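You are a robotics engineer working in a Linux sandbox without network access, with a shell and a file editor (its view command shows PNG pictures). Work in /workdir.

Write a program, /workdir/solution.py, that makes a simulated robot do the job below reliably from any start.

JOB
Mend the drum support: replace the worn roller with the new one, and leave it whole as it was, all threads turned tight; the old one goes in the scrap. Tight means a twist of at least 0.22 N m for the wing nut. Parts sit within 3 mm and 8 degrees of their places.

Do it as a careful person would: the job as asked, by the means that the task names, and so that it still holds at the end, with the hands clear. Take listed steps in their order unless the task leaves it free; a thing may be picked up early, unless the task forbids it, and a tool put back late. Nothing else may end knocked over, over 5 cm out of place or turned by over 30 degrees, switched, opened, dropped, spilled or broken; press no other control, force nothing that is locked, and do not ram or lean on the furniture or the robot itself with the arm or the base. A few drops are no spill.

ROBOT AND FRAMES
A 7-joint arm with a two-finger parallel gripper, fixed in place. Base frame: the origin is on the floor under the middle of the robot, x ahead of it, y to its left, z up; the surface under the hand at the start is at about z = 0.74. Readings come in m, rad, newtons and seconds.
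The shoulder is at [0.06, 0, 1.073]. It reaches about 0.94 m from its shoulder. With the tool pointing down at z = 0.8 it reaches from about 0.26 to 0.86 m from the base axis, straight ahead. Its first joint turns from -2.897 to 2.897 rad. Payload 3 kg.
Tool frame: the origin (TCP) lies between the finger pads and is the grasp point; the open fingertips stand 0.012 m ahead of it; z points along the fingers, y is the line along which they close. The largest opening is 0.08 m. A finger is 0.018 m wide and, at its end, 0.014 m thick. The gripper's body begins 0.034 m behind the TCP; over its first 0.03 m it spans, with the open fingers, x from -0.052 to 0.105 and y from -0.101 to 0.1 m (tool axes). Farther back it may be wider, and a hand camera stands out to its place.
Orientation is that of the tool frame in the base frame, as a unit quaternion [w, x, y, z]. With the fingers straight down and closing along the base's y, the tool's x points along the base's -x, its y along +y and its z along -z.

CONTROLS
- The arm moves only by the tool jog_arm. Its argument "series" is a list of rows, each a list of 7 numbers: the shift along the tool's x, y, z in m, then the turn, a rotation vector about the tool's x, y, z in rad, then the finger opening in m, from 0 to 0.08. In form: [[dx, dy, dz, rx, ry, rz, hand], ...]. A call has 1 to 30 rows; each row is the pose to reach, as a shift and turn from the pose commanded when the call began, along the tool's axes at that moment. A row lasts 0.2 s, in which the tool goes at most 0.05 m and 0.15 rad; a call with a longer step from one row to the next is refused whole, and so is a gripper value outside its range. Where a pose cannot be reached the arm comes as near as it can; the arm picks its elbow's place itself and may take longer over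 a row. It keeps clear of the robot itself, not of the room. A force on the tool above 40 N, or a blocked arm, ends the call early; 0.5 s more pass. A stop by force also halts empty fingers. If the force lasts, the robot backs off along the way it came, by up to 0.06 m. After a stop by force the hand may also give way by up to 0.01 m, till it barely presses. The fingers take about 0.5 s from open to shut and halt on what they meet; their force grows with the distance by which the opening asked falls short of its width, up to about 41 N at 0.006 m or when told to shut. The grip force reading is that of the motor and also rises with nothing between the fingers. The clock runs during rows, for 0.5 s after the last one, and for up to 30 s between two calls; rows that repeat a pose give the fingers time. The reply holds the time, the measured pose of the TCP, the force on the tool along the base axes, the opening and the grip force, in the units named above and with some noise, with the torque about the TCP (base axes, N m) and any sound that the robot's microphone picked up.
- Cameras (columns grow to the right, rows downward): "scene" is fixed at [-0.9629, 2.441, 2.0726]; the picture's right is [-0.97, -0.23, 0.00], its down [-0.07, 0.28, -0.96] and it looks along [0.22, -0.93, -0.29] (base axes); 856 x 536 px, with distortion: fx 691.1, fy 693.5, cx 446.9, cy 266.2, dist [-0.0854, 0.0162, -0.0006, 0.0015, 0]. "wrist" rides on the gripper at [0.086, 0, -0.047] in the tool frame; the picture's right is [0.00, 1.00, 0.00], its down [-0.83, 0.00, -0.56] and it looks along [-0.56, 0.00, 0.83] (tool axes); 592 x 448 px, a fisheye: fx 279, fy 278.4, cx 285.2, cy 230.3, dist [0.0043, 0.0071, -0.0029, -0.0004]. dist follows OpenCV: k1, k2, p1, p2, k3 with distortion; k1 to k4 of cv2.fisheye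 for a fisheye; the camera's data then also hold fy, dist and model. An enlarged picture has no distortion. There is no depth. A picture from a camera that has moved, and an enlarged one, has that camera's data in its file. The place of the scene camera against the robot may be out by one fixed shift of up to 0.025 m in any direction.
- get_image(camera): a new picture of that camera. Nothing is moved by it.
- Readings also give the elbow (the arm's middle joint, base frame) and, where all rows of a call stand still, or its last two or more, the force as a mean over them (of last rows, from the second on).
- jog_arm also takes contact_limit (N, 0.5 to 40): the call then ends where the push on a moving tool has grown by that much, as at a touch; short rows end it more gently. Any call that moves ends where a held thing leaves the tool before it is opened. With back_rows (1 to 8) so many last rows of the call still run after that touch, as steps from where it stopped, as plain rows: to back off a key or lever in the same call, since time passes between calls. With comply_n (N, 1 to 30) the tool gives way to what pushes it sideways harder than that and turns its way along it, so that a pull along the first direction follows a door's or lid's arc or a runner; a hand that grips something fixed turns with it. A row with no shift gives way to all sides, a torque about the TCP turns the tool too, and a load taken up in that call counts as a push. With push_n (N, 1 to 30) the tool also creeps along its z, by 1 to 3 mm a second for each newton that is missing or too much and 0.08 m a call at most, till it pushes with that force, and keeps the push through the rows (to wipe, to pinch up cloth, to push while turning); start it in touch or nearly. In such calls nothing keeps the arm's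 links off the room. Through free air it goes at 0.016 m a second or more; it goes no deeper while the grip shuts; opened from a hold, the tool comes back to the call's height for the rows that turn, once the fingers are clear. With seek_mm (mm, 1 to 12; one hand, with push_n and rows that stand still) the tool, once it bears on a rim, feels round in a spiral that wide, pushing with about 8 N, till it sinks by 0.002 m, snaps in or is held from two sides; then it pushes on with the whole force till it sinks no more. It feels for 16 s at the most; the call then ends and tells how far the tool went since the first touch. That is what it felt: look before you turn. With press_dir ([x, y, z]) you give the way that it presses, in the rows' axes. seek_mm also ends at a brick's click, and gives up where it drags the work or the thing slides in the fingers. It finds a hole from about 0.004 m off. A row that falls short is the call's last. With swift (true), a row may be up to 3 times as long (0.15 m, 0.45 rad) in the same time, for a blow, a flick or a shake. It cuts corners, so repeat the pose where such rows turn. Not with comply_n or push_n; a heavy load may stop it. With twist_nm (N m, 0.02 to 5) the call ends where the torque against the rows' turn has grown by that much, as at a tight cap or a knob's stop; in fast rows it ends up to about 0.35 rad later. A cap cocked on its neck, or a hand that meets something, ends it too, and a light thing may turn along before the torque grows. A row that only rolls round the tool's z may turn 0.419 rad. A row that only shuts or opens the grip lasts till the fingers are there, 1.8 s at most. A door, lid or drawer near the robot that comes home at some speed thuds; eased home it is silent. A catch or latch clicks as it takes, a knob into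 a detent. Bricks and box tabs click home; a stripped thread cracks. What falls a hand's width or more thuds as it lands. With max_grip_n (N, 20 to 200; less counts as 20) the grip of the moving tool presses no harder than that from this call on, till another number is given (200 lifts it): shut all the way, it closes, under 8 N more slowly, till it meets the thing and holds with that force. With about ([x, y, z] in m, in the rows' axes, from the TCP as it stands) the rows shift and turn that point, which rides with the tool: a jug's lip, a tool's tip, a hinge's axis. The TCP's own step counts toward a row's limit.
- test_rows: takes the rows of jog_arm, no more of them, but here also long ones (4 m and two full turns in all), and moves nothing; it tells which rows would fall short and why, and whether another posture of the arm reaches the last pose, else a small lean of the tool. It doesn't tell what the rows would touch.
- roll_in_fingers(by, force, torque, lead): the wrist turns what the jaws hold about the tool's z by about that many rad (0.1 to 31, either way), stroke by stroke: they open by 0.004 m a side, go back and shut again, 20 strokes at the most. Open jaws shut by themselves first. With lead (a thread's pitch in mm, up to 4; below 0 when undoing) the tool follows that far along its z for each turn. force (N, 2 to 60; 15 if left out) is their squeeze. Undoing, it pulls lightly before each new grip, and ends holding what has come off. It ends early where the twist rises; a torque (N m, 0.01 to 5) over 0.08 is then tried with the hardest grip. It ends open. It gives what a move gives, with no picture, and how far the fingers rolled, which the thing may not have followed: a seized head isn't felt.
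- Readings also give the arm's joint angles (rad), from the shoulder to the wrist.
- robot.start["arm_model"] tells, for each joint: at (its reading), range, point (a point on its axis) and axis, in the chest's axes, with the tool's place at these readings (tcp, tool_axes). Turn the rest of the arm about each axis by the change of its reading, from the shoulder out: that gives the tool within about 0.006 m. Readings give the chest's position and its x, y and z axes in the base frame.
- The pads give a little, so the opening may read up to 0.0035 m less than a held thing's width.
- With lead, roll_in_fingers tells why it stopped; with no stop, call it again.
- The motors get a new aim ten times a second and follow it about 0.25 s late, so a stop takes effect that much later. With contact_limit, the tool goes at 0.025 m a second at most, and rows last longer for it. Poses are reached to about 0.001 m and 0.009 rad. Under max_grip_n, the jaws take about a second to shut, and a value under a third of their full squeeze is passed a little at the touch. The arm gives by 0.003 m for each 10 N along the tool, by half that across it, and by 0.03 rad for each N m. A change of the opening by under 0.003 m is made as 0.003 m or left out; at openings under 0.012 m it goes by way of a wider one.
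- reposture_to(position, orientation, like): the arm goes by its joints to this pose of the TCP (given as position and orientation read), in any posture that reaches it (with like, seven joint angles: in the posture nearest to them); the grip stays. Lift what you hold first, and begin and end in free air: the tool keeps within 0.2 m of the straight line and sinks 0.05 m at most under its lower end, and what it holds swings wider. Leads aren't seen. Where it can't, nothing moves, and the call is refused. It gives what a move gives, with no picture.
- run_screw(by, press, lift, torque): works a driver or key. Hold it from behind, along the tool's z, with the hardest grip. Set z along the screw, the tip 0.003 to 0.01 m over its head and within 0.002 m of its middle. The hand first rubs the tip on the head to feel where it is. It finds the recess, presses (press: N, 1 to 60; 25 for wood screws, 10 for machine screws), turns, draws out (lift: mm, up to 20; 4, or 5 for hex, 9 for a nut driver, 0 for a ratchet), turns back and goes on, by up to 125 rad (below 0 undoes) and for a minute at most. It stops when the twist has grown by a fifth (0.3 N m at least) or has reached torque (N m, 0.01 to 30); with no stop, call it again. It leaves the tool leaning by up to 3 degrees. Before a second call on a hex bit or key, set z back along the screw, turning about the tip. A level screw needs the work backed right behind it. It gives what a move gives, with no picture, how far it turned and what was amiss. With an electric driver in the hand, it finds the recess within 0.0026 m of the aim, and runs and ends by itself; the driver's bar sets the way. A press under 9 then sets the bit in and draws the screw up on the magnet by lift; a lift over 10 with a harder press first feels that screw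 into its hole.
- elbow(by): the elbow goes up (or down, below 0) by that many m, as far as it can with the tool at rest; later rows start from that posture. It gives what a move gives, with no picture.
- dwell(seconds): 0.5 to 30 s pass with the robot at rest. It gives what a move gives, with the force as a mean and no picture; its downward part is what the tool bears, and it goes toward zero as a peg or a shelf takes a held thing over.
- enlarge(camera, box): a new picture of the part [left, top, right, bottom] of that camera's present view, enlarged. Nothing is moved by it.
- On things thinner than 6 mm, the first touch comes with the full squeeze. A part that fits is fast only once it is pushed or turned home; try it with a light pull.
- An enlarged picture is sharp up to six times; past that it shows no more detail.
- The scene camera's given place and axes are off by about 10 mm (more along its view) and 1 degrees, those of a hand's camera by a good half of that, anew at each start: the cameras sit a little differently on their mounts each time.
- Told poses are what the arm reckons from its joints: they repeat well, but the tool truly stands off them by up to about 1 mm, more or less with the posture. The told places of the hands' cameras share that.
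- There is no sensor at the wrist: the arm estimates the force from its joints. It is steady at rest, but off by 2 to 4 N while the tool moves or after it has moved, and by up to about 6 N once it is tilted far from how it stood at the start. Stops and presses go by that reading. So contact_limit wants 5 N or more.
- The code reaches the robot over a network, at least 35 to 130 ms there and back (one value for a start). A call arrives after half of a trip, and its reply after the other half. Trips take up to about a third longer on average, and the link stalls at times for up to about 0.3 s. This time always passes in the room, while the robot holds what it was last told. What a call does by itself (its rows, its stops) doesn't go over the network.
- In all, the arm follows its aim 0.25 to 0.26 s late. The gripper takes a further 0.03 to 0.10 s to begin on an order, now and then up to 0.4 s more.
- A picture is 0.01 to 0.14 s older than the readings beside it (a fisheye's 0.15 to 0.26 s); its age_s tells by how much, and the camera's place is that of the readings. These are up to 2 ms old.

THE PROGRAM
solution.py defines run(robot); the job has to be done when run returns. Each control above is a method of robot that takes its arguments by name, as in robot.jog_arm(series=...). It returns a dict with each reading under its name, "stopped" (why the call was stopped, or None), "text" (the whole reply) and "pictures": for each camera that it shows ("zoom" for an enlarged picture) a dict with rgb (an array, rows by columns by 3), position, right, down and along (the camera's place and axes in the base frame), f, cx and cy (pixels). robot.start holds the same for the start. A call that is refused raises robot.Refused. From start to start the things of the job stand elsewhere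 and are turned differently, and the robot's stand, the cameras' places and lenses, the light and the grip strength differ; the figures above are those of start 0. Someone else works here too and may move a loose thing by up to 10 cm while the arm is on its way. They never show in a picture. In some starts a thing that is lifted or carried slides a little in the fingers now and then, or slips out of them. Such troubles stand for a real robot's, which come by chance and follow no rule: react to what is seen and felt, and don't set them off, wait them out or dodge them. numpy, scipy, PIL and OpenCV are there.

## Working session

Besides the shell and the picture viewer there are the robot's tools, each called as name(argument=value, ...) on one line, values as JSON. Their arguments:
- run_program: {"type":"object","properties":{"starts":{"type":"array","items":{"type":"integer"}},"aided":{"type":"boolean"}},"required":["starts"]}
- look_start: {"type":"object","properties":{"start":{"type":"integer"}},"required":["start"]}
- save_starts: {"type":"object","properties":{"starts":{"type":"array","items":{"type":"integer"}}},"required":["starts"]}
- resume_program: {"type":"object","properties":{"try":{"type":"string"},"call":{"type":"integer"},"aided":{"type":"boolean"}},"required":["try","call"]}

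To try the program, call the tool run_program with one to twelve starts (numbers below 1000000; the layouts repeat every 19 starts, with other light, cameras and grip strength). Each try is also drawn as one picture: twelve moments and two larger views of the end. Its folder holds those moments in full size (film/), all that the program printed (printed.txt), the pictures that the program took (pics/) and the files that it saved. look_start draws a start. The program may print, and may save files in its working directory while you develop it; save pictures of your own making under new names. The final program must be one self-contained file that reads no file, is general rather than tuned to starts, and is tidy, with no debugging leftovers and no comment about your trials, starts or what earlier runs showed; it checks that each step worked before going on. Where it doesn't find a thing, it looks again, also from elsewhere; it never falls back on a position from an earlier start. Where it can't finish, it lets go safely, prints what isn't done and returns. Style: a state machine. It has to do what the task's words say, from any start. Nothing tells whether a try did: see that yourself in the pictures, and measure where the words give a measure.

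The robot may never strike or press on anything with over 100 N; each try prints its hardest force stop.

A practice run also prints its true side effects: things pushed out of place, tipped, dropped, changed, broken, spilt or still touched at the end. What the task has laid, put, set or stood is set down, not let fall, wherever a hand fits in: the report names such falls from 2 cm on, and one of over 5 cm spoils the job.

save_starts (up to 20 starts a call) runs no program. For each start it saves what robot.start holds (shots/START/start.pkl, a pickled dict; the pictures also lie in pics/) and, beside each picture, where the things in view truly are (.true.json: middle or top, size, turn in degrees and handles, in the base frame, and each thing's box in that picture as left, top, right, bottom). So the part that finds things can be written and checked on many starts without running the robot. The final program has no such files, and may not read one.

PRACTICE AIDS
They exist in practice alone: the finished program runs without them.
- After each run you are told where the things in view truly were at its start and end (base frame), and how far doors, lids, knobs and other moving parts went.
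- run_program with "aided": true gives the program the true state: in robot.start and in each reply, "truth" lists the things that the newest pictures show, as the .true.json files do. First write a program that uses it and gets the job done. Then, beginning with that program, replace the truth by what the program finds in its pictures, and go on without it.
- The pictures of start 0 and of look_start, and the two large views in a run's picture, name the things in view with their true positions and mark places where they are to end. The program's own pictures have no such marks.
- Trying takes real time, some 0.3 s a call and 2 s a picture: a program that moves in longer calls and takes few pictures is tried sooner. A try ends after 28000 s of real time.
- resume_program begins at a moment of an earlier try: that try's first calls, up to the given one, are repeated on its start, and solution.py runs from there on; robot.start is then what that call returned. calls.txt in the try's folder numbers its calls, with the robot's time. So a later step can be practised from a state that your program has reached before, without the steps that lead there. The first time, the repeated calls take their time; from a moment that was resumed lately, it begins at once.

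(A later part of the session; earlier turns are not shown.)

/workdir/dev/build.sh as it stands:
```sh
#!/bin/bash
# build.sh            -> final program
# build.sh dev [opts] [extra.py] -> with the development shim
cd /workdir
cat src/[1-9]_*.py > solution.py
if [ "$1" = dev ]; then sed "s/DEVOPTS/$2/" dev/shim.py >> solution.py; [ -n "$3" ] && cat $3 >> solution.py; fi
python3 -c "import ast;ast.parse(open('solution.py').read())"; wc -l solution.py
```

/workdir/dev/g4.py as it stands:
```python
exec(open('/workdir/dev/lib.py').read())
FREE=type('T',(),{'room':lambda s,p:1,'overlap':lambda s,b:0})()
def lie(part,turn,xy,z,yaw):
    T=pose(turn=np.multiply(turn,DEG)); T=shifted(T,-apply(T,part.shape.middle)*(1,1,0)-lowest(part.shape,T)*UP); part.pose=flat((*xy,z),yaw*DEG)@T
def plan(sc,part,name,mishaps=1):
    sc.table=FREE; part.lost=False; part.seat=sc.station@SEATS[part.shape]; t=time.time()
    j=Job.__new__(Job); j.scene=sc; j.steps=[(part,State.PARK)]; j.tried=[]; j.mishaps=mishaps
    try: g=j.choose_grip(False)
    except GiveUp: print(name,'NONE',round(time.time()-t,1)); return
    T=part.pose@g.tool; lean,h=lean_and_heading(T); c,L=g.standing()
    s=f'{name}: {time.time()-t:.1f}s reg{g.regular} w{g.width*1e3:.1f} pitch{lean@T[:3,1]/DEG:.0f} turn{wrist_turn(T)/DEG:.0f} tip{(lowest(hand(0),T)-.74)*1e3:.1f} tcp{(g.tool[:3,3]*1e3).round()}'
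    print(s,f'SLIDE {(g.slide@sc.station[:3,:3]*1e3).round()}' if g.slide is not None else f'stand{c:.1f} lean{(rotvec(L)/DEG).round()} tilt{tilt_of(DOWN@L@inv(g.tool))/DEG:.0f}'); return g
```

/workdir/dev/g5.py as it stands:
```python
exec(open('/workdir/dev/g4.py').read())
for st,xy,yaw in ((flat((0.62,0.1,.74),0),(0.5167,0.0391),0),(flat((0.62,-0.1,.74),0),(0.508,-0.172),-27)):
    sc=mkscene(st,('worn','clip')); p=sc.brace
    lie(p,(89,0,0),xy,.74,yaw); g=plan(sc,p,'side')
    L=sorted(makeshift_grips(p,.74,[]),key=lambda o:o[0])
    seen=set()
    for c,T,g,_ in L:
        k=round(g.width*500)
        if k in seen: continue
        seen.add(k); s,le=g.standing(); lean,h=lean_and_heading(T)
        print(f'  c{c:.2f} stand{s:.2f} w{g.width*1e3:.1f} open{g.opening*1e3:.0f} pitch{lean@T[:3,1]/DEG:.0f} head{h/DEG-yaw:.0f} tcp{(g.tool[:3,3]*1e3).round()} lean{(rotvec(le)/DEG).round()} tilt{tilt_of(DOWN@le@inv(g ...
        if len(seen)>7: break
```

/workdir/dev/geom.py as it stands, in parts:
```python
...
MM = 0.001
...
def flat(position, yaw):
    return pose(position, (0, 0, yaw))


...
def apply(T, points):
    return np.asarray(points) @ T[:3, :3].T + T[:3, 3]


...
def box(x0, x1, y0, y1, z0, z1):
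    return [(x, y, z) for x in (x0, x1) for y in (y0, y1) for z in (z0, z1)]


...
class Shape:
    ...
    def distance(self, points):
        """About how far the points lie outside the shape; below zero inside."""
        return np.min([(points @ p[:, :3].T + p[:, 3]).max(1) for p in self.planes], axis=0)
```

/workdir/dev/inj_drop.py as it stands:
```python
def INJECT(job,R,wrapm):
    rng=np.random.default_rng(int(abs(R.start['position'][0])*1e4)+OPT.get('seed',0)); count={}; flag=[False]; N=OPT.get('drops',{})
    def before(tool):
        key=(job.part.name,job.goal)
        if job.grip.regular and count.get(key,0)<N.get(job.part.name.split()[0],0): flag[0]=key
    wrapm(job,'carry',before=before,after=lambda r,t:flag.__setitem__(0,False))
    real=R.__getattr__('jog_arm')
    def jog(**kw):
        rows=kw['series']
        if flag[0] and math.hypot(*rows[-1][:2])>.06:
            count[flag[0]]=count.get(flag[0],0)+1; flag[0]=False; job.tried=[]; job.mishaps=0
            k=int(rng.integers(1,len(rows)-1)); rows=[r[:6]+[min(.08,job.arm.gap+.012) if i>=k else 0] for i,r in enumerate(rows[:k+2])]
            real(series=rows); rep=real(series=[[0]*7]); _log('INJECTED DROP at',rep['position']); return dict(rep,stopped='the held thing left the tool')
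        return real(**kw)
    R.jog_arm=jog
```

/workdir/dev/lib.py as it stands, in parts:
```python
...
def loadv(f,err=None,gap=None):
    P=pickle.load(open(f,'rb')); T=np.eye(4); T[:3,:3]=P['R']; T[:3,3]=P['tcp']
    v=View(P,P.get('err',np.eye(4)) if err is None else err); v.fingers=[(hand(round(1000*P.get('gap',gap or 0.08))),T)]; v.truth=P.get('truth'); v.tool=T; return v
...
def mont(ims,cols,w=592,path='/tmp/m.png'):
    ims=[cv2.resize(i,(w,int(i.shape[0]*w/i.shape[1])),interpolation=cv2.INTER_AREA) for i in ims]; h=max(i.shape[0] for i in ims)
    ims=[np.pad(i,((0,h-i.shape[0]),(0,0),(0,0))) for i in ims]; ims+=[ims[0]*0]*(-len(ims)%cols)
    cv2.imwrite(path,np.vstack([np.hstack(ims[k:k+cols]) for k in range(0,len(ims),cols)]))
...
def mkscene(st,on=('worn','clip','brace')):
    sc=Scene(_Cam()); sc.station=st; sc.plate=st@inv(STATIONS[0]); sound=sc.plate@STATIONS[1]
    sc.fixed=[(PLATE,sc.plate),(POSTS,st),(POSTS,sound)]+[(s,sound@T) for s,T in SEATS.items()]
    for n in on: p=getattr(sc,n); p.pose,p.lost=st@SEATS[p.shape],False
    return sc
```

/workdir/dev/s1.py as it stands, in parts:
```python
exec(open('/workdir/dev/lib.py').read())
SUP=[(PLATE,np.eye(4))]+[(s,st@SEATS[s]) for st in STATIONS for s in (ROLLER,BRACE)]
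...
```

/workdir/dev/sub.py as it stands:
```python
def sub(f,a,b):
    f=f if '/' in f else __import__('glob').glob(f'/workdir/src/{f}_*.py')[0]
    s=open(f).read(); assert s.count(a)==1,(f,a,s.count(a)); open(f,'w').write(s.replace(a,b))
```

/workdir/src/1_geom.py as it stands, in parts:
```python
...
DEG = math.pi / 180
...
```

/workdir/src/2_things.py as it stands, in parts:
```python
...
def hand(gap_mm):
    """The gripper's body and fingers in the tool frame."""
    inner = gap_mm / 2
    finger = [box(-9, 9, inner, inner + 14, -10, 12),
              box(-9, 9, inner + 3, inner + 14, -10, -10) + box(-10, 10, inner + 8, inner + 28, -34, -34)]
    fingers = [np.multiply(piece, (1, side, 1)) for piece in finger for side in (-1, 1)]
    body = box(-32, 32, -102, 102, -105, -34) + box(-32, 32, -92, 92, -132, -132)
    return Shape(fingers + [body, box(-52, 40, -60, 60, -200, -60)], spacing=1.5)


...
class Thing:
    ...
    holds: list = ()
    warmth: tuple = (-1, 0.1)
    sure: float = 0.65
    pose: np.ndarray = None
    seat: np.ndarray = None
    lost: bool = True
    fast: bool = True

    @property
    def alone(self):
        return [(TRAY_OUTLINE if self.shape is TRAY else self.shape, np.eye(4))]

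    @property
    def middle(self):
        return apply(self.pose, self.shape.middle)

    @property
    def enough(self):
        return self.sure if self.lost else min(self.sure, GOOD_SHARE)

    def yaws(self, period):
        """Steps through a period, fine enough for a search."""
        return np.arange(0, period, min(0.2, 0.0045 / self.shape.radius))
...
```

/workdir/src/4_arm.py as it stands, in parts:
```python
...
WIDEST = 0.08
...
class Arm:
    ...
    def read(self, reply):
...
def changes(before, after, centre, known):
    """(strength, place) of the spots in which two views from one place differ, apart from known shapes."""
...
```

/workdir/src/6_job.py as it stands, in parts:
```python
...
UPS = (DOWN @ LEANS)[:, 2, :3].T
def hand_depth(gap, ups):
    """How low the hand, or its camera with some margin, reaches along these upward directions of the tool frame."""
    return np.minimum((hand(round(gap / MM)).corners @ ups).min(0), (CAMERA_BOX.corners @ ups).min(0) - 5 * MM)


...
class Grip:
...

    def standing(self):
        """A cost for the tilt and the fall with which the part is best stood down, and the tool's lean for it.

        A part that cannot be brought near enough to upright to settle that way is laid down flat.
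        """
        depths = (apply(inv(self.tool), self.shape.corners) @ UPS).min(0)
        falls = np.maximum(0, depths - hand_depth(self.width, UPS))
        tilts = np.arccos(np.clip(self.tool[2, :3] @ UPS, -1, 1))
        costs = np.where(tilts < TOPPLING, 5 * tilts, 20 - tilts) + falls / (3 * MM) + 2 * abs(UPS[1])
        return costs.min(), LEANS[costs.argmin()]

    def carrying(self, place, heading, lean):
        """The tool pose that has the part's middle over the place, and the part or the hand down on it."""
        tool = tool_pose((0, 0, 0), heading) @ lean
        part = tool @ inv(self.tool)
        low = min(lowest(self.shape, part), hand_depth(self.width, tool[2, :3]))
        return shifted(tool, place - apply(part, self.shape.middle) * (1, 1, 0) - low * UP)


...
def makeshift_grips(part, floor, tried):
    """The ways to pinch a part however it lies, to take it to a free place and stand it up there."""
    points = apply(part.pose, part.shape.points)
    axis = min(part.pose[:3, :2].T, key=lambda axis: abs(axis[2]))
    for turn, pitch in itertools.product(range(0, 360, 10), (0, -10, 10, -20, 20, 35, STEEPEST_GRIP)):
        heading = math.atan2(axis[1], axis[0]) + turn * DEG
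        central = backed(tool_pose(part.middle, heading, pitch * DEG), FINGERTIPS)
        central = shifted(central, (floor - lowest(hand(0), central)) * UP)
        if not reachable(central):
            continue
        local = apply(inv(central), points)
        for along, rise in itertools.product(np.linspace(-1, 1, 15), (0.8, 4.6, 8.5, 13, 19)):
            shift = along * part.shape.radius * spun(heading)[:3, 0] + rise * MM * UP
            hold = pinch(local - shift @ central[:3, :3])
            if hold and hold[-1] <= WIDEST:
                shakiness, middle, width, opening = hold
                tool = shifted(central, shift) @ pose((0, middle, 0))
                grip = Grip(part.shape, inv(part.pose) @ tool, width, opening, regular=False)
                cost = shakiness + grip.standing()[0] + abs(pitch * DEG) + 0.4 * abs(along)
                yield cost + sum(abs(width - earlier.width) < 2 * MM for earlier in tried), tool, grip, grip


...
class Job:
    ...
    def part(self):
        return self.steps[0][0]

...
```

```bash
cd /workdir; python3 - <<'E'
exec(open('dev/sub.py').read())
sub('2','box(-32, 32, -102, 102, -105, -34) + box(-32, 32, -92, 92, -132, -132)','box(-32, 32, -102, 102, -34, -34) + box(-34, 34, -104, 104, -110, -60) + box(-34, 34, -94, 94, -132, -132)')
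sub('6','hand_depth(self.width, UPS)','hand_depth(self.opening, UPS)')
sub('6','hand_depth(self.width, tool[2, :3])','hand_depth(self.opening, tool[2, :3])')
sub('6','''    def standing(self):''','''    @property
    def straddles(self):
        """Whether the open fingers stand clear of the part."""
        fingers = hand(round(self.opening / MM)).points
        return self.shape.distance(apply(self.tool, fingers[fingers[:, 2] > 0])).min() > 0

    def standing(self):''')
sub('6','''                cost = shakiness + grip.standing()[0] + abs(pitch * DEG) + 0.4 * abs(along)
                yield cost + sum(abs(width - earlier.width) < 2 * MM for earlier in tried), tool, grip, grip
''','''                if grip.straddles:
                    cost = shakiness + grip.standing()[0] + abs(pitch * DEG) + 0.4 * abs(along)
                    yield cost + sum(abs(width - earlier.width) < 2 * MM for earlier in tried), tool, grip, grip
''')
E
python3 dev/g5.py
```

```text
side: 2.9s regFalse w9.4 pitch-0 turn-5 tip8.5 tcp[0. 7. 5.] stand6.8 lean[18.  0.  0.] tilt71
  c7.35 stand6.81 w9.4 open17 pitch-0 head0 tcp[0. 7. 5.] lean[18.  0.  0.] tilt71
  c13.03 stand5.89 w16.4 open27 pitch20 head40 tcp[33.  6.  1.] lean[ 0. 55.  0.] tilt67
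  c13.56 stand6.40 w11.1 open20 pitch-10 head170 tcp[-34.  13.   4.] lean[-17.  36.   6.] tilt68
  c14.47 stand6.99 w13.6 open23 pitch35 head20 tcp[32.  7.  4.] lean[17. 37. -6.] tilt74
  c16.08 stand7.49 w69.6 open78 pitch50 head120 tcp[2. 6. 6.] lean[-17.  51.   8.] tilt81
  c16.12 stand8.06 w55.4 open63 pitch50 head50 tcp[0. 2. 9.] lean[17. 48. -8.] tilt82
side: 1.6s regFalse w72.0 pitch50 turn-94 tip13.0 tcp[-0. 14. 20.] stand1.0 lean[  0. -28.   0.] tilt11
  c2.63 stand0.96 w72.0 open80 pitch50 head-90 tcp[-0. 14. 20.] lean[  0. -28.   0.] tilt11
  c7.35 stand6.81 w9.4 open17 pitch-0 head0 tcp[0. 7. 5.] lean[18.  0.  0.] tilt71
  c13.03 stand5.89 w16.4 open27 pitch20 head140 tcp[-33.   6.   1.] lean[ 0. 55.  0.] tilt67
  c13.56 stand6.40 w11.1 open20 pitch-10 head10 tcp[34. 13.  4.] lean[17. 36. -6.] tilt68
  c14.47 stand6.99 w13.6 open23 pitch35 head20 tcp[32.  7.  4.] lean[17. 37. -6.] tilt74
  c16.08 stand7.49 w69.6 open78 pitch50 head60 tcp[-2.  6.  6.] lean[17. 51. -8.] tilt81
  c16.12 stand8.06 w55.4 open63 pitch50 head130 tcp[-0.  2.  9.] lean[-17.  48.   8.] tilt82
```

```bash
cd /workdir; python3 - <<'E'
exec(open('dev/sub.py').read())
sub('6','if hold and hold[-1] <= WIDEST:','if hold and hold[-1] < WIDEST - 2 * MM:')
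sub('dev/inj_drop.py',"if flag[0] and math.hypot","if flag[0] and job.arm.holding and math.hypot")
E
awk 'length>120' src/*.py; dev/build.sh dev "save=1,seed=3,drops=dict(brace=2,clip=1)" dev/inj_drop.py; cat dev/fin.py; df -h /workdir | tail -1; nproc
```

```text
1864 solution.py
#!/usr/bin/env python3
# dev/fin.py NNN: per run, lowest confirm share, worst error of the last confirms, twists, grips, slips
import sys,re,glob
for d in sorted(glob.glob(f'/workdir/runs/{sys.argv[1]}_*'),key=lambda d:int(d.split('start')[1])):
    L=open(d+'/trace.txt').read().split('\n'); last={}; sh=[]; tw=[]; sl=[]; st=''; extra=0; seek=0
    for l in L:
        m=re.match(r'([a-z_]+_\w+) call',l)
        if m: st=m.group(1)
        m=re.search(r'confirm (\S+) (.*?) \[(.*?)\] yaw(\S+) tilt(\S+) e\[(.*?)\] dyaw(\S+) ttilt(\S+)',l)
        if m: last[m.group(2)]=(max(abs(float(x)) for x in m.group(6).split()),float(m.group(8))); sh.append((float(m.group(1)),m.group(2).split()[0]))
        if l.startswith('  twist'): tw.append(l.split()[1])
        if 'left the tool' in l: sl.append(st+'@'+re.search(r'p\[.*?, .*?, (.*?)\]',l).group(1))
        if 'seek_mm' in l: seek+=1
    print(d.split('_')[-1],'low',sorted(sh)[:2],'tw',' '.join(tw),'seek',seek,'err',' '.join(f'{k[:2]}{v[0]}/{v[1]:.0f}' for k,v in last.items()),sl or '')
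/dev/vda        252G  5.8G   76G   8% /
2
```

run_program(starts=[71,83,86,79,87,88,89,90], aided=true)

```text
start 71: the program ran to its end; ended at 1548 s after 916 calls; force stops 0; side effects: none; picture: runs/034_start71/film.png
truly, at the start (base frame, m): roller middle [0.516, 0.559, 0.764], turned -45.0 degrees; shaft brace middle [0.534, 0.576, 0.795], turned -45.0 degrees; roller middle [0.374, 0.444, 0.752], turned -37.0 degrees; shaft brace middle [0.647, 0.463, 0.795], turned -45.0 degrees; triangle clip middle [0.518, 0.561, 0.78], turned -45.0 degrees; wing nut middle [0.516, 0.559, 0.805], turned -45.0 degrees; triangle clip middle [0.631, 0.447, 0.78], turned -45.0 degrees; wing nut middle [0.629, 0.446, 0.805], turned -45.0 degrees; worn roller middle [0.629, 0.446, 0.764], turned -45.0 degrees; scrap top [0.375, 0.7, 0.744], turned -45.0 degrees
truly, at the end (base frame, m): roller middle [0.516, 0.559, 0.764], turned -45.0 degrees; shaft brace middle [0.534, 0.576, 0.795], turned -45.0 degrees; roller middle [0.629, 0.446, 0.764], turned -54.0 degrees; shaft brace middle [0.647, 0.463, 0.795], turned 134.0 degrees; triangle clip middle [0.518, 0.561, 0.78], turned -45.0 degrees; wing nut middle [0.516, 0.559, 0.805], turned -45.0 degrees; triangle clip middle [0.627, 0.446, 0.78], turned 75.0 degrees; wing nut middle [0.629, 0.446, 0.805], turned -54.0 degrees; worn roller middle [0.374, 0.698, 0.756], turned 10.0 degrees; scrap top [0.375, 0.701, 0.744], turned -45.0 degrees; scrap tray middle [0.375, 0.701, 0.754], turned -45.0 degrees; leaflet middle [0.755, 0.646, 0.873], turned -44.0 degrees
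brace: it has slipped out of the fingers
clip: it has slipped out of the fingers
worn roller: it has slipped out of the fingers
clip: it has slipped out of the fingers
brace: it has slipped out of the fingers
brace: it has slipped out of the fingers
wing nut: it has slipped out of the fingers
The new roller is fitted and made fast; the worn one is in the scrap tray.
calls 916 pics 164 t 1547.6

start 83: the program ran to its end; ended at 1026 s after 638 calls; force stops 0; side effects: none; picture: runs/034_start83/film.png
truly, at the start (base frame, m): roller middle [0.66, 0.13, 0.764], turned -90.0 degrees; shaft brace middle [0.685, 0.13, 0.795], turned -90.0 degrees; roller middle [0.74, -0.193, 0.752], turned -155.0 degrees; shaft brace middle [0.685, -0.03, 0.795], turned -90.0 degrees; triangle clip middle [0.663, 0.13, 0.78], turned -90.0 degrees; wing nut middle [0.66, 0.13, 0.805], turned -90.0 degrees; triangle clip middle [0.663, -0.03, 0.78], turned -90.0 degrees; wing nut middle [0.66, -0.03, 0.805], turned -90.0 degrees; worn roller middle [0.66, -0.03, 0.764], turned -90.0 degrees; scrap top [0.66, 0.33, 0.744], turned -90.0 degrees
truly, at the end (base frame, m): roller middle [0.66, 0.13, 0.764], turned -90.0 degrees; shaft brace middle [0.685, 0.13, 0.795], turned -90.0 degrees; roller middle [0.66, -0.03, 0.764], turned -131.0 degrees; shaft brace middle [0.684, -0.03, 0.795], turned -90.0 degrees; triangle clip middle [0.663, 0.13, 0.78], turned -90.0 degrees; wing nut middle [0.66, 0.13, 0.805], turned -90.0 degrees; triangle clip middle [0.659, -0.028, 0.78], turned 31.0 degrees; wing nut middle [0.66, -0.03, 0.805], turned 90.0 degrees; worn roller middle [0.659, 0.33, 0.756], turned -46.0 degrees; scrap top [0.66, 0.33, 0.744],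 turned -90.0 degrees; scrap tray middle [0.66, 0.33, 0.754], turned -90.0 degrees; drum belt carton middle [1.0, 0.52, 0.785], turned -87.0 degrees
brace: it has slipped out of the fingers
clip: it has slipped out of the fingers
clip: it has slipped out of the fingers
brace: it has slipped out of the fingers
brace: it has slipped out of the fingers
The new roller is fitted and made fast; the worn one is in the scrap tray.
calls 638 pics 101 t 1026.3

start 86: the program ran to its end; ended at 1082 s after 641 calls; force stops 0; side effects: none; picture: runs/034_start86/film.png
truly, at the start (base frame, m): roller middle [0.66, -0.02, 0.764], turned -90.0 degrees; shaft brace middle [0.685, -0.02, 0.795], turned -90.0 degrees; roller middle [0.467, -0.205, 0.752], turned 132.0 degrees; shaft brace middle [0.685, -0.18, 0.795], turned -90.0 degrees; triangle clip middle [0.663, -0.02, 0.78], turned -90.0 degrees; wing nut middle [0.66, -0.02, 0.805], turned -90.0 degrees; triangle clip middle [0.662, -0.18, 0.78], turned -90.0 degrees; wing nut middle [0.66, -0.18, 0.805], turned -90.0 degrees; worn roller middle [0.66, -0.18, 0.764], turned -90.0 degrees; scrap top [0.66, 0.18, 0.744], turned -90.0 degrees; scrap tray middle [0.66, 0.18, 0.754], turned -90.0 degrees
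truly, at the end (base frame, m): roller middle [0.66, -0.02, 0.764], turned -90.0 degrees; shaft brace middle [0.685, -0.02, 0.795], turned -90.0 degrees; roller middle [0.66, -0.18, 0.764], turned 146.0 degrees; shaft brace middle [0.685, -0.18, 0.795], turned -90.0 degrees; triangle clip middle [0.663, -0.02, 0.78], turned -90.0 degrees; wing nut middle [0.66, -0.02, 0.805], turned -90.0 degrees; triangle clip middle [0.662, -0.18, 0.78], turned -90.0 degrees; wing nut middle [0.66, -0.18, 0.805], turned 75.0 degrees; worn roller middle [0.66, 0.179, 0.756], turned -75.0 degrees; scrap top [0.66, 0.18, 0.744], turned -90.0 degrees; scrap tray middle [0.66, 0.18, 0.754], turned -90.0 degrees; leaflet middle [0.951, -0.083, 0.873], turned -106.0 degrees; drum belt carton middle [1.0, 0.37, 0.785], turned -87.0 degrees
brace: it has slipped out of the fingers
clip: it has slipped out of the fingers
clip: it has slipped out of the fingers
brace: it has slipped out of the fingers
brace: it has slipped out of the fingers
The new roller is fitted and made fast; the worn one is in the scrap tray.
calls 641 pics 104 t 1082.1

start 79: the program ran to its end; ended at 1228 s after 747 calls; force stops 0; side effects: none; picture: runs/034_start79/film.png
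truly, at the start (base frame, m): roller middle [0.41, 0.594, 0.764], turned -45.0 degrees; shaft brace middle [0.428, 0.612, 0.795], turned -45.0 degrees; roller middle [0.675, 0.437, 0.752], turned -168.0 degrees; shaft brace middle [0.541, 0.499, 0.795], turned -45.0 degrees; triangle clip middle [0.412, 0.596, 0.78], turned -45.0 degrees; wing nut middle [0.41, 0.594, 0.805], turned -45.0 degrees; triangle clip middle [0.525, 0.483, 0.78], turned -45.0 degrees; wing nut middle [0.523, 0.481, 0.805], turned -45.0 degrees; worn roller middle [0.523, 0.481, 0.764], turned -45.0 degrees; scrap top [0.269, 0.735, 0.744], turned -45.0 degrees
truly, at the end (base frame, m): roller middle [0.41, 0.594, 0.764], turned -45.0 degrees; shaft brace middle [0.428, 0.612, 0.795], turned -45.0 degrees; roller middle [0.523, 0.481, 0.764], turned -164.0 degrees; shaft brace middle [0.542, 0.498, 0.795], turned -45.0 degrees; triangle clip middle [0.412, 0.596, 0.78], turned -45.0 degrees; wing nut middle [0.41, 0.594, 0.805], turned -45.0 degrees; triangle clip middle [0.521, 0.482, 0.78], turned 74.0 degrees; wing nut middle [0.523, 0.481, 0.805], turned 134.0 degrees; worn roller middle [0.269, 0.736, 0.756], turned -1.0 degrees; scrap top [0.268, 0.736, 0.744], turned -45.0 degrees; scrap tray middle [0.268, 0.736, 0.754], turned -45.0 degrees; leaflet middle [0.614, 0.78, 0.873], turned -54.0 degrees
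brace: it has slipped out of the fingers
clip: it has slipped out of the fingers
clip: it has slipped out of the fingers
brace: it has slipped out of the fingers
brace: it has slipped out of the fingers
The new roller is fitted and made fast; the worn one is in the scrap tray.
calls 747 pics 127 t 1228.3

start 87: the program ran to its end; ended at 1166 s after 684 calls; force stops 0; side effects: none; picture: runs/034_start87/film.png
truly, at the start (base frame, m): roller middle [0.375, 0.629, 0.764], turned -45.0 degrees; shaft brace middle [0.392, 0.647, 0.795], turned -45.0 degrees; roller middle [0.591, 0.421, 0.752], turned 172.0 degrees; shaft brace middle [0.506, 0.534, 0.795], turned -45.0 degrees; triangle clip middle [0.377, 0.631, 0.78], turned -45.0 degrees; triangle clip middle [0.49, 0.518, 0.78], turned -45.0 degrees; wing nut middle [0.488, 0.516, 0.805], turned -45.0 degrees; worn roller middle [0.488, 0.516, 0.764], turned -45.0 degrees
truly, at the end (base frame, m): roller middle [0.375, 0.629, 0.764], turned -45.0 degrees; shaft brace middle [0.392, 0.647, 0.795], turned -45.0 degrees; roller middle [0.488, 0.516, 0.764], turned 173.0 degrees; shaft brace middle [0.505, 0.534, 0.795], turned -45.0 degrees; triangle clip middle [0.377, 0.631, 0.78], turned -45.0 degrees; wing nut middle [0.375, 0.629, 0.805], turned -45.0 degrees; triangle clip middle [0.489, 0.514, 0.78], turned -164.0 degrees; wing nut middle [0.488, 0.516, 0.805], turned 135.0 degrees; worn roller middle [0.234, 0.772, 0.756], turned 0.0 degrees; scrap top [0.233, 0.771, 0.744], turned -45.0 degrees; scrap tray middle [0.233, 0.771, 0.754], turned -45.0 degrees; leaflet middle [0.575, 0.745, 0.873], turned -39.0 degrees
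brace: it has slipped out of the fingers
brace: it has slipped out of the fingers
clip: it has slipped out of the fingers
clip: it has slipped out of the fingers
brace: it has slipped out of the fingers
brace: it has slipped out of the fingers
The new roller is fitted and made fast; the worn one is in the scrap tray.
calls 684 pics 115 t 1165.4

start 88: the program ran to its end; ended at 1284 s after 733 calls; force stops 1, the hardest at 40 N; side effects: none; picture: runs/034_start88/film.png
truly, at the start (base frame, m): roller middle [0.445, 0.559, 0.764], turned -45.0 degrees; shaft brace middle [0.463, 0.576, 0.795], turned -45.0 degrees; roller middle [0.419, 0.441, 0.752], turned -109.0 degrees; shaft brace middle [0.576, 0.463, 0.795], turned -45.0 degrees; triangle clip middle [0.447, 0.561, 0.78], turned -45.0 degrees; wing nut middle [0.445, 0.559, 0.805], turned -45.0 degrees; triangle clip middle [0.56, 0.447, 0.78], turned -45.0 degrees; wing nut middle [0.559, 0.446, 0.805], turned -45.0 degrees; worn roller middle [0.559, 0.446, 0.764], turned -45.0 degrees; scrap top [0.304, 0.7, 0.744], turned -45.0 degrees
truly, at the end (base frame, m): roller middle [0.445, 0.559, 0.764], turned -45.0 degrees; shaft brace middle [0.463, 0.576, 0.795], turned -45.0 degrees; roller middle [0.558, 0.446, 0.764], turned -121.0 degrees; shaft brace middle [0.577, 0.463, 0.795], turned 135.0 degrees; triangle clip middle [0.447, 0.561, 0.78], turned -45.0 degrees; wing nut middle [0.445, 0.559, 0.805], turned -45.0 degrees; triangle clip middle [0.56, 0.447, 0.78], turned -45.0 degrees; wing nut middle [0.559, 0.446, 0.805], turned 140.0 degrees; worn roller middle [0.304, 0.7, 0.756], turned -1.0 degrees; scrap top [0.304, 0.702, 0.744], turned -45.0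 degrees; scrap tray middle [0.304, 0.702, 0.754], turned -45.0 degrees; leaflet middle [0.694, 0.757, 0.873], turned -46.0 degrees; drum belt carton middle [0.41, 1.075, 0.785], turned -42.0 degrees
brace: it has slipped out of the fingers
clip: it has slipped out of the fingers
clip: it has slipped out of the fingers
brace: it has slipped out of the fingers
brace: it has slipped out of the fingers
The new roller is fitted and made fast; the worn one is in the scrap tray.
calls 733 pics 122 t 1283.9

start 89: the program ran to its end; ended at 1150 s after 718 calls; force stops 0; side effects: none; picture: runs/034_start89/film.png
truly, at the start (base frame, m): roller middle [0.516, 0.629, 0.764], turned -45.0 degrees; shaft brace middle [0.534, 0.647, 0.795], turned -45.0 degrees; roller middle [0.721, 0.396, 0.752], turned 51.0 degrees; shaft brace middle [0.647, 0.534, 0.795], turned -45.0 degrees; triangle clip middle [0.518, 0.631, 0.78], turned -45.0 degrees; wing nut middle [0.516, 0.629, 0.805], turned -45.0 degrees; triangle clip middle [0.631, 0.518, 0.78], turned -45.0 degrees; wing nut middle [0.629, 0.516, 0.805], turned -45.0 degrees; worn roller middle [0.629, 0.516, 0.764], turned -45.0 degrees; scrap top [0.375, 0.771, 0.744], turned -45.0 degrees
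truly, at the end (base frame, m): roller middle [0.516, 0.629, 0.764], turned -45.0 degrees; shaft brace middle [0.534, 0.647, 0.795], turned -45.0 degrees; roller middle [0.629, 0.516, 0.764], turned 111.0 degrees; shaft brace middle [0.648, 0.534, 0.795], turned -46.0 degrees; triangle clip middle [0.518, 0.631, 0.78], turned -45.0 degrees; wing nut middle [0.516, 0.629, 0.805], turned -45.0 degrees; triangle clip middle [0.63, 0.514, 0.78], turned 15.0 degrees; wing nut middle [0.629, 0.516, 0.805], turned 124.0 degrees; worn roller middle [0.361, 0.757, 0.756], turned -40.0 degrees; scrap top [0.375, 0.771, 0.744], turned -45.0 degrees; scrap tray middle [0.375, 0.771, 0.754], turned -45.0 degrees; leaflet middle [0.721, 0.809, 0.873], turned -33.0 degrees
brace: it has slipped out of the fingers
clip: it has slipped out of the fingers
clip: it has slipped out of the fingers
brace: it has slipped out of the fingers
brace: it has slipped out of the fingers
The new roller is fitted and made fast; the worn one is in the scrap tray.
calls 718 pics 110 t 1150.4

start 90: the program ran to its end; ended at 1898 s after 906 calls; force stops 0; side effects: none; picture: runs/034_start90/film.png
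truly, at the start (base frame, m): roller middle [0.516, 0.559, 0.764], turned -45.0 degrees; shaft brace middle [0.534, 0.576, 0.795], turned -45.0 degrees; roller middle [0.374, 0.444, 0.752], turned -37.0 degrees; shaft brace middle [0.647, 0.463, 0.795], turned -45.0 degrees; triangle clip middle [0.518, 0.56, 0.78], turned -45.0 degrees; wing nut middle [0.516, 0.559, 0.805], turned -45.0 degrees; triangle clip middle [0.631, 0.447, 0.78], turned -45.0 degrees; wing nut middle [0.629, 0.445, 0.805], turned -45.0 degrees; worn roller middle [0.629, 0.445, 0.764], turned -45.0 degrees; scrap top [0.375, 0.7, 0.744], turned -45.0 degrees
truly, at the end (base frame, m): roller middle [0.516, 0.559, 0.764], turned -45.0 degrees; shaft brace middle [0.534, 0.576, 0.795], turned -45.0 degrees; roller middle [0.629, 0.445, 0.764], turned -48.0 degrees; shaft brace middle [0.647, 0.462, 0.795], turned 135.0 degrees; triangle clip middle [0.518, 0.56, 0.78], turned -45.0 degrees; wing nut middle [0.516, 0.559, 0.805], turned -45.0 degrees; triangle clip middle [0.63, 0.443, 0.78], turned 14.0 degrees; wing nut middle [0.629, 0.445, 0.805], turned 133.0 degrees; worn roller middle [0.375, 0.699, 0.756], turned -46.0 degrees; scrap top [0.375, 0.701, 0.744], turned -45.0 degrees; scrap tray middle [0.375, 0.701, 0.754], turned -45.0 degrees; leaflet middle [0.755, 0.646, 0.873], turned -44.0 degrees
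brace: it has slipped out of the fingers
clip: it has slipped out of the fingers
clip: it has slipped out of the fingers
brace: it has slipped out of the fingers
brace: it has slipped out of the fingers
The new roller is fitted and made fast; the worn one is in the scrap tray.
calls 906 pics 192 t 1898.1
```

```bash
cd /workdir; grep -n "stopped" runs/034_start88/trace.txt | grep -v "changed b\|changed by\|torque grew" | cut -c1-220; python3 dev/sum.py 034_start88; echo; python3 dev/sum.py 034_start90
```

```text
203:      #315 t506.1 {'push_n': 10, 'seek_mm': 3} p[0.5584, 0.4458, 0.7763] F[1.0, 0.3, 1.3] T0.06 gap0.0563 stopped in row 12: it sank and bears again, or is  [] 
326:      #443 t754.3 {} p[0.5729, 0.3078, 0.7553] F[1.0, 2.9, 0.5] T-0.01 gap0.0252 stopped in row 1: the force on the tool passed its [] 
DROP brace call 181 z0.829]
  0.71 [0.5677 0.3838 0.755] y-168 t9.6/10 e0.3 | 0.0265 False p 0 l -8 gap 0.0256
  0.82 [0.539 0.2852 0.7446] y-150 t0.2/0 e0.8
DROP clip call 233 z0.8286]
  0.85 [0.4445 0.373 0.7433] y-177 t0.2/0 e4.5 after 1 max 0.0
DROP clip call 338 z0.8287]
  0.77 [0.4905 0.3994 0.7436] y102 t1.0/0 e0.5 | 0.032 True p 0 l 0 gap 0.0305
  0.79 [0.5552 0.4461 0.7802] y166 t0.1/0 e4.8
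DROP brace call 392 z0.8279]
  0.83 [0.5854 0.316 0.7447] y-143 t0.2/0 e0.6 after 2 max 0.0 | 0.026 True p 0 l 0 gap 0.0252
DROP brace call 445 z0.829]
  0.68 [0.5846 0.4144 0.7491] y48 t180.0/180 e0.6 after 1 max 0.0 | 0.026 False p 35 l -145 gap 0.0253
  0.71 [0.5382 0.2853 0.7454] y166 t179.1/180 e0.7 after 1 max 0.51 | 0.0261 False p 50 l -130 gap 0.0253
  0.81 [0.3844 0.4031 0.7449] y3 t0.3/0 e0.6 after 1 max 0.0 | 0.026 True p 0 l 0 gap 0.0252
  0.77 [0.5763 0.463 0.7945] y-135 t0.2/0 e0.7

DROP brace call 174 z0.8286]
  0.62 [0.633 0.3893 0.7475] y41 t169.9/9 e7.5 after 1 max 0.0
  0.69 [0.6341 0.3893 0.7552] y41 t9.4/9 e0.3 | 0.0262 False p 0 l -9 gap 0.0257
  0.81 [0.5892 0.3051 0.7452] y29 t0.2/0 e0.2
DROP clip call 248 z0.8289]
  0.82 [0.5611 0.349 0.7442] y55 t0.3/180 e5.0 after 1 max 0.0
DROP clip call 350 z0.829]
  0.8 [0.5689 0.3628 0.7435] y-167 t0.7/180 e5.1 | 0.0318 False p 0 l 0 gap 0.031
  0.89 [0.4692 0.4259 0.7437] y75 t0.9/180 e4.9 | 0.032 True p 0 l 0 gap 0.0308
  0.75 [0.6318 0.4474 0.7803] y44 t0.8/180 e4.4
DROP brace call 428 z0.829]
  0.85 [0.6558 0.3314 0.7446] y6 t1.0/0 e0.4 after 22 max 0.23 | 0.026 True p 0 l 0 gap 0.0254
DROP brace call 646 z0.8289]
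  0.6 [0.701 0.3616 0.7526] y-161 t88.7/90 e0.4 after 1 max 0.0
  0.53 [0.7005 0.3623 0.7537] y19 t90.1/90 e0.7
   (4 other, max 0.0) | 0.0094 False p 0 l 0 gap 0.0094
  0.8 [0.5955 0.2952 0.7452] y30 t0.3/0 e0.5 | 0.026 True p 0 l 0 gap 0.0253
  0.77 [0.6469 0.4621 0.7949] y45 t0.2/0 e0.1
```

```bash
cd /workdir; sed -n 320,330p runs/034_start88/trace.txt | cut -c1-220; grep -n "call 428 " runs/034_start90/trace.txt; awk '/INJECTED/{n++} n==4' runs/034_start90/trace.txt | grep -v "^      q\|pic " | cut -c1-200 | head -60
```

```text
      pic 81 call 436
pick_brace call 436 t743.2 p[0.406  0.3952 1.0729] gap0.0463 push2.5
      pic 82 call 439
    match 0.006 ['0.86 brace [0.5853 0.3165 0.7448] yaw37 tilt0.0 e[-0.7  0.5 -0.2] dyaw0.1 ttilt0']
      q [(0.86+0j)]
      #442 t753.4 {'contact_limit': 6} p[0.573, 0.3078, 0.7552] F[1.5, 2.0, -0.3] T0.07 gap0.0463  [] 
      #443 t754.3 {} p[0.5729, 0.3078, 0.7553] F[1.0, 2.9, 0.5] T-0.01 gap0.0252 stopped in row 1: the force on the tool passed its [] 
  held 0.026 True pitch 0 level 0 gap 0.0252
lift_brace call 444 t755.1 p[0.573  0.3078 0.7554] gap0.0252 push1.5
seat_brace call 445 t757.2 p[0.5731 0.3077 0.776 ] gap0.0252 push1.6
INJECTED DROP at [0.5668, 0.424, 0.829]
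312:seat_brace call 428 t679.1 p[0.5892 0.3057 0.7755] gap0.0253 push-1.7
INJECTED DROP at [0.6367, 0.4371, 0.829]
MISHAP it has slipped out of the fingers
check_brace call 432 t685.6 p[0.6367 0.4371 0.8289] gap0.0462 push0.1
    match 0.015 []
    match 0.015 []
  confirm 0 ('NONE', array([0.647, 0.463, 0.79 ]))
   round [0.387 0.452] 0.04950418164155428
    match 0.04950418164155428 []
   round [0.685 0.486] 0.04950418164155428
    match 0.04950418164155428 []
    match 0.05 []
   round [0.599 0.412] 0.04950418164155428
    match 0.04950418164155428 ['0.47 brace [0.6046 0.3921 0.7738] yaw120 tilt70.7 e[-51.4  61.1  28.8] dyaw-65.6 ttilt0', '0.42 brace [0.5673 0.434  0.7654] yaw-42 tilt75.6 e[-88.7 103.   20.4] dyaw-4
    match 0.05 ['0.46 brace [0.6504 0.458  0.8017] yaw6 tilt48.3 e[ -5.6 127.   56.7] dyaw0.4 ttilt0']
    match 0.015 []
    match 0.015 []
  confirm 0 ('NONE', array([0.602, 0.389, 0.772]))
    match 0.015 []
    match 0.015 []
  confirm 0 ('NONE', array([0.648, 0.455, 0.799]))
   round [0.735 0.454] 0.04950418164155428
    match 0.04950418164155428 ['0.48 brace [0.7864 0.4524 0.7684] yaw119 tilt44.8 e[130.4 121.4  23.4] dyaw-67.3 ttilt0', '0.45 brace [0.6903 0.4836 0.7668] yaw-34 tilt51.7 e[ 34.3 152.6  21.8] dyaw-3
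    match 0.015 ['0.67 brace [0.7975 0.4565 0.7692] yaw107 tilt41.0 e[141.5 125.5  24.2] dyaw-79.2 ttilt0', '0.53 brace [0.7917 0.4468 0.7665] yaw111 tilt42.8 e[135.7 115.8  21.5] dyaw-75.0 ttilt0']
    match 0.015 []
    match 0.015 []
  confirm 0.08 brace [0.8071 0.46   0.7628] yaw106 tilt37.1 e[151.1 129.   17.8] dyaw-80.5 ttilt0
    match 0.015 []
    match 0.015 []
  confirm 0 ('NONE', array([0.688, 0.481, 0.764]))
    match 0.45 ['0.71 brace [0.5716 0.4946 0.7413] yaw134 tilt167.9 e[ 37.6 -81.4 -53.7] dyaw88.8 ttilt0']
    match 0.015 []
    match 0.015 []
  confirm 0 ('NONE', array([0.571, 0.494, 0.746]))
   round [0.647 0.463] 0.07
    match 0.07 ['0.55 brace [0.6992 0.4711 0.7583] yaw124 tilt50.3 e[ 43.2 140.1  13.3] dyaw-62.4 ttilt0', '0.49 brace [0.6505 0.5102 0.7718] yaw101 tilt54.5 e[116.5 -65.8 -23.2] dyaw55.9 ttilt0']
    match 0.05 ['0.46 brace [0.6153 0.4047 0.7765] yaw-46 tilt89.5 e[-40.7  73.7  31.5] dyaw-51.9 ttilt0']
    match 0.015 ['0.59 brace [0.7045 0.4722 0.7574] yaw124 tilt51.3 e[ 48.5 141.2  12.4] dyaw-61.8 ttilt0']
    match 0.015 []
    match 0.015 []
  confirm 0.19 brace [0.7067 0.4707 0.7525] yaw128 tilt55.7 e[ 50.7 139.7   7.5] dyaw-58.0 ttilt0
    match 0.015 ['0.62 brace [0.6568 0.5041 0.771 ] yaw98 tilt55.6 e[122.8 -71.9 -24. ] dyaw52.9 ttilt0', '0.54 brace [0.6357 0.5232 0.7713] yaw93 tilt55.3 e[101.7 -52.8 -23.7] dyaw47.7 ttilt0']
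    match 0.015 []
    match 0.015 []
  confirm 0.07 brace [0.6471 0.4994 0.7859] yaw100 tilt57.6 e[113.1 -76.6  -9.1] dyaw55.0 ttilt0
   round [0.387 0.452] 0.04950418164155428
    match 0.04950418164155428 []
   round [0.685 0.486] 0.04950418164155428
    match 0.04950418164155428 ['0.54 brace [0.7027 0.471  0.7544] yaw134 tilt78.2 e[ 46.7 140.    9.4] dyaw-51.7 ttilt0', '0.49 brace [0.7003 0.4683 0.7522] yaw-46 tilt80.6 e[ 44.3 137.3   7.2] dyaw-5
    match 0.05 []
    match 0.015 []
    match 0.015 []
  confirm 0 ('NONE', array([0.699, 0.468, 0.753]))
    match 0.015 []
    match 0.015 ['0.43 brace [0.7007 0.4665 0.7502] yaw-47 tilt79.0 e[ 44.7 135.5   5.2] dyaw-52.5 ttilt0']
    match 0.015 []
  confirm 0 ('NONE', array([0.704, 0.471, 0.751]))
   round [0.647 0.463] 0.07
    match 0.07 ['0.58 brace [0.6959 0.466  0.7555] yaw136 tilt76.4 e[ 39.9 135.   10.5] dyaw-50.1 ttilt0', '0.46 brace [0.6934 0.4642 0.7627] yaw129 tilt157.2 e[ 37.4 133.2  17.7] dyaw-57.1 ttilt0']
    match 0.05 ['0.43 brace [0.6328 0.4136 0.806 ] yaw151 tilt71.2 e[-23.2  82.6  61. ] dyaw-35.1 ttilt0']
    match 0.015 []
```

```bash
cd /workdir; awk '/INJECTED/{n++} n==4' runs/034_start90/trace.txt | grep "pic " | head -4; grep -B3 -m2 "next_step_wing" -A2 runs/034_start90/trace.txt | cut -c1-150; python3 - <<'E'
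exec(open('/workdir/dev/lib.py').read())
import subprocess
n=int(subprocess.check_output("awk '/INJECTED/{n++} n==4' runs/034_start90/trace.txt | grep 'pic ' | sed -n 3p",shell=True).split()[1])
f=glob.glob(f'runs/034_start90/{n:03d}_*.pkl')[0]; f0=glob.glob('runs/034_start90/010_*.pkl')[0]
a,b=loadv(f0),loadv(f)
sc=mkscene(flat((0.629,0.445,.74),45*DEG),('worn','clip'))
sp=changes(a,b,sc.plate[:3,3],[(t.shape,t.pose) for t in (sc.worn,sc.clip)])
for s,p in sorted(sp,key=lambda s:-s[0]): print(round(float(s),3),p[:2].round(3))
mont([a.rgb[...,::-1],b.rgb[...,::-1]],2,w=800)
E
```

```text
      pic 79 call 435
      pic 80 call 438
      pic 81 call 441
      pic 82 call 444
  confirm 0.8 new roller [0.3743 0.4445 0.7513] yaw10 tilt0.4 e[ 0.3  0.5 -0.7] dyaw-0.4 ttilt0
      q [0.8, 0.8, 0.79, 0.79, 0.79, 0.79]
      pic 16 call 44
next_step_wing call 44 t83.1 p[0.471  0.4016 1.0714] gap0.08 push0.6
      pic 17 call 46
check_wing call 46 t84.6 p[0.4701 0.4023 1.0728] gap0.08 push0.3
--
      pic 183 call 773
  confirm 0.77 brace [0.6469 0.4621 0.7949] yaw45 tilt0.2 e[-0.1  0.1 -0.1] dyaw-0.1 ttilt0
      q [0.77, 0.77]
next_step_wing call 773 t1696.1 p[0.6427 0.467  0.8745] gap0.0362 push0.6
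check_wing call 773 t1696.1 p[0.6427 0.467  0.8745] gap0.0362 push0.6
      pic 184 call 776
0.443 [0.386 0.452]
0.312 [0.388 0.682]
0.288 [0.546 0.37 ]
0.284 [0.37  0.726]
0.276 [0.52  0.934]
0.213 [0.598 0.412]
0.207 [0.684 0.486]
0.177 [0.522 1.   ]
0.173 [0.736 0.454]
0.168 [1.04 0.45]
0.155 [0.538 0.604]
0.144 [0.688 0.346]
0.113 [0.986 0.702]
0.103 [0.914 0.65 ]
0.102 [0.778 0.914]
0.092 [1.042 0.736]
```

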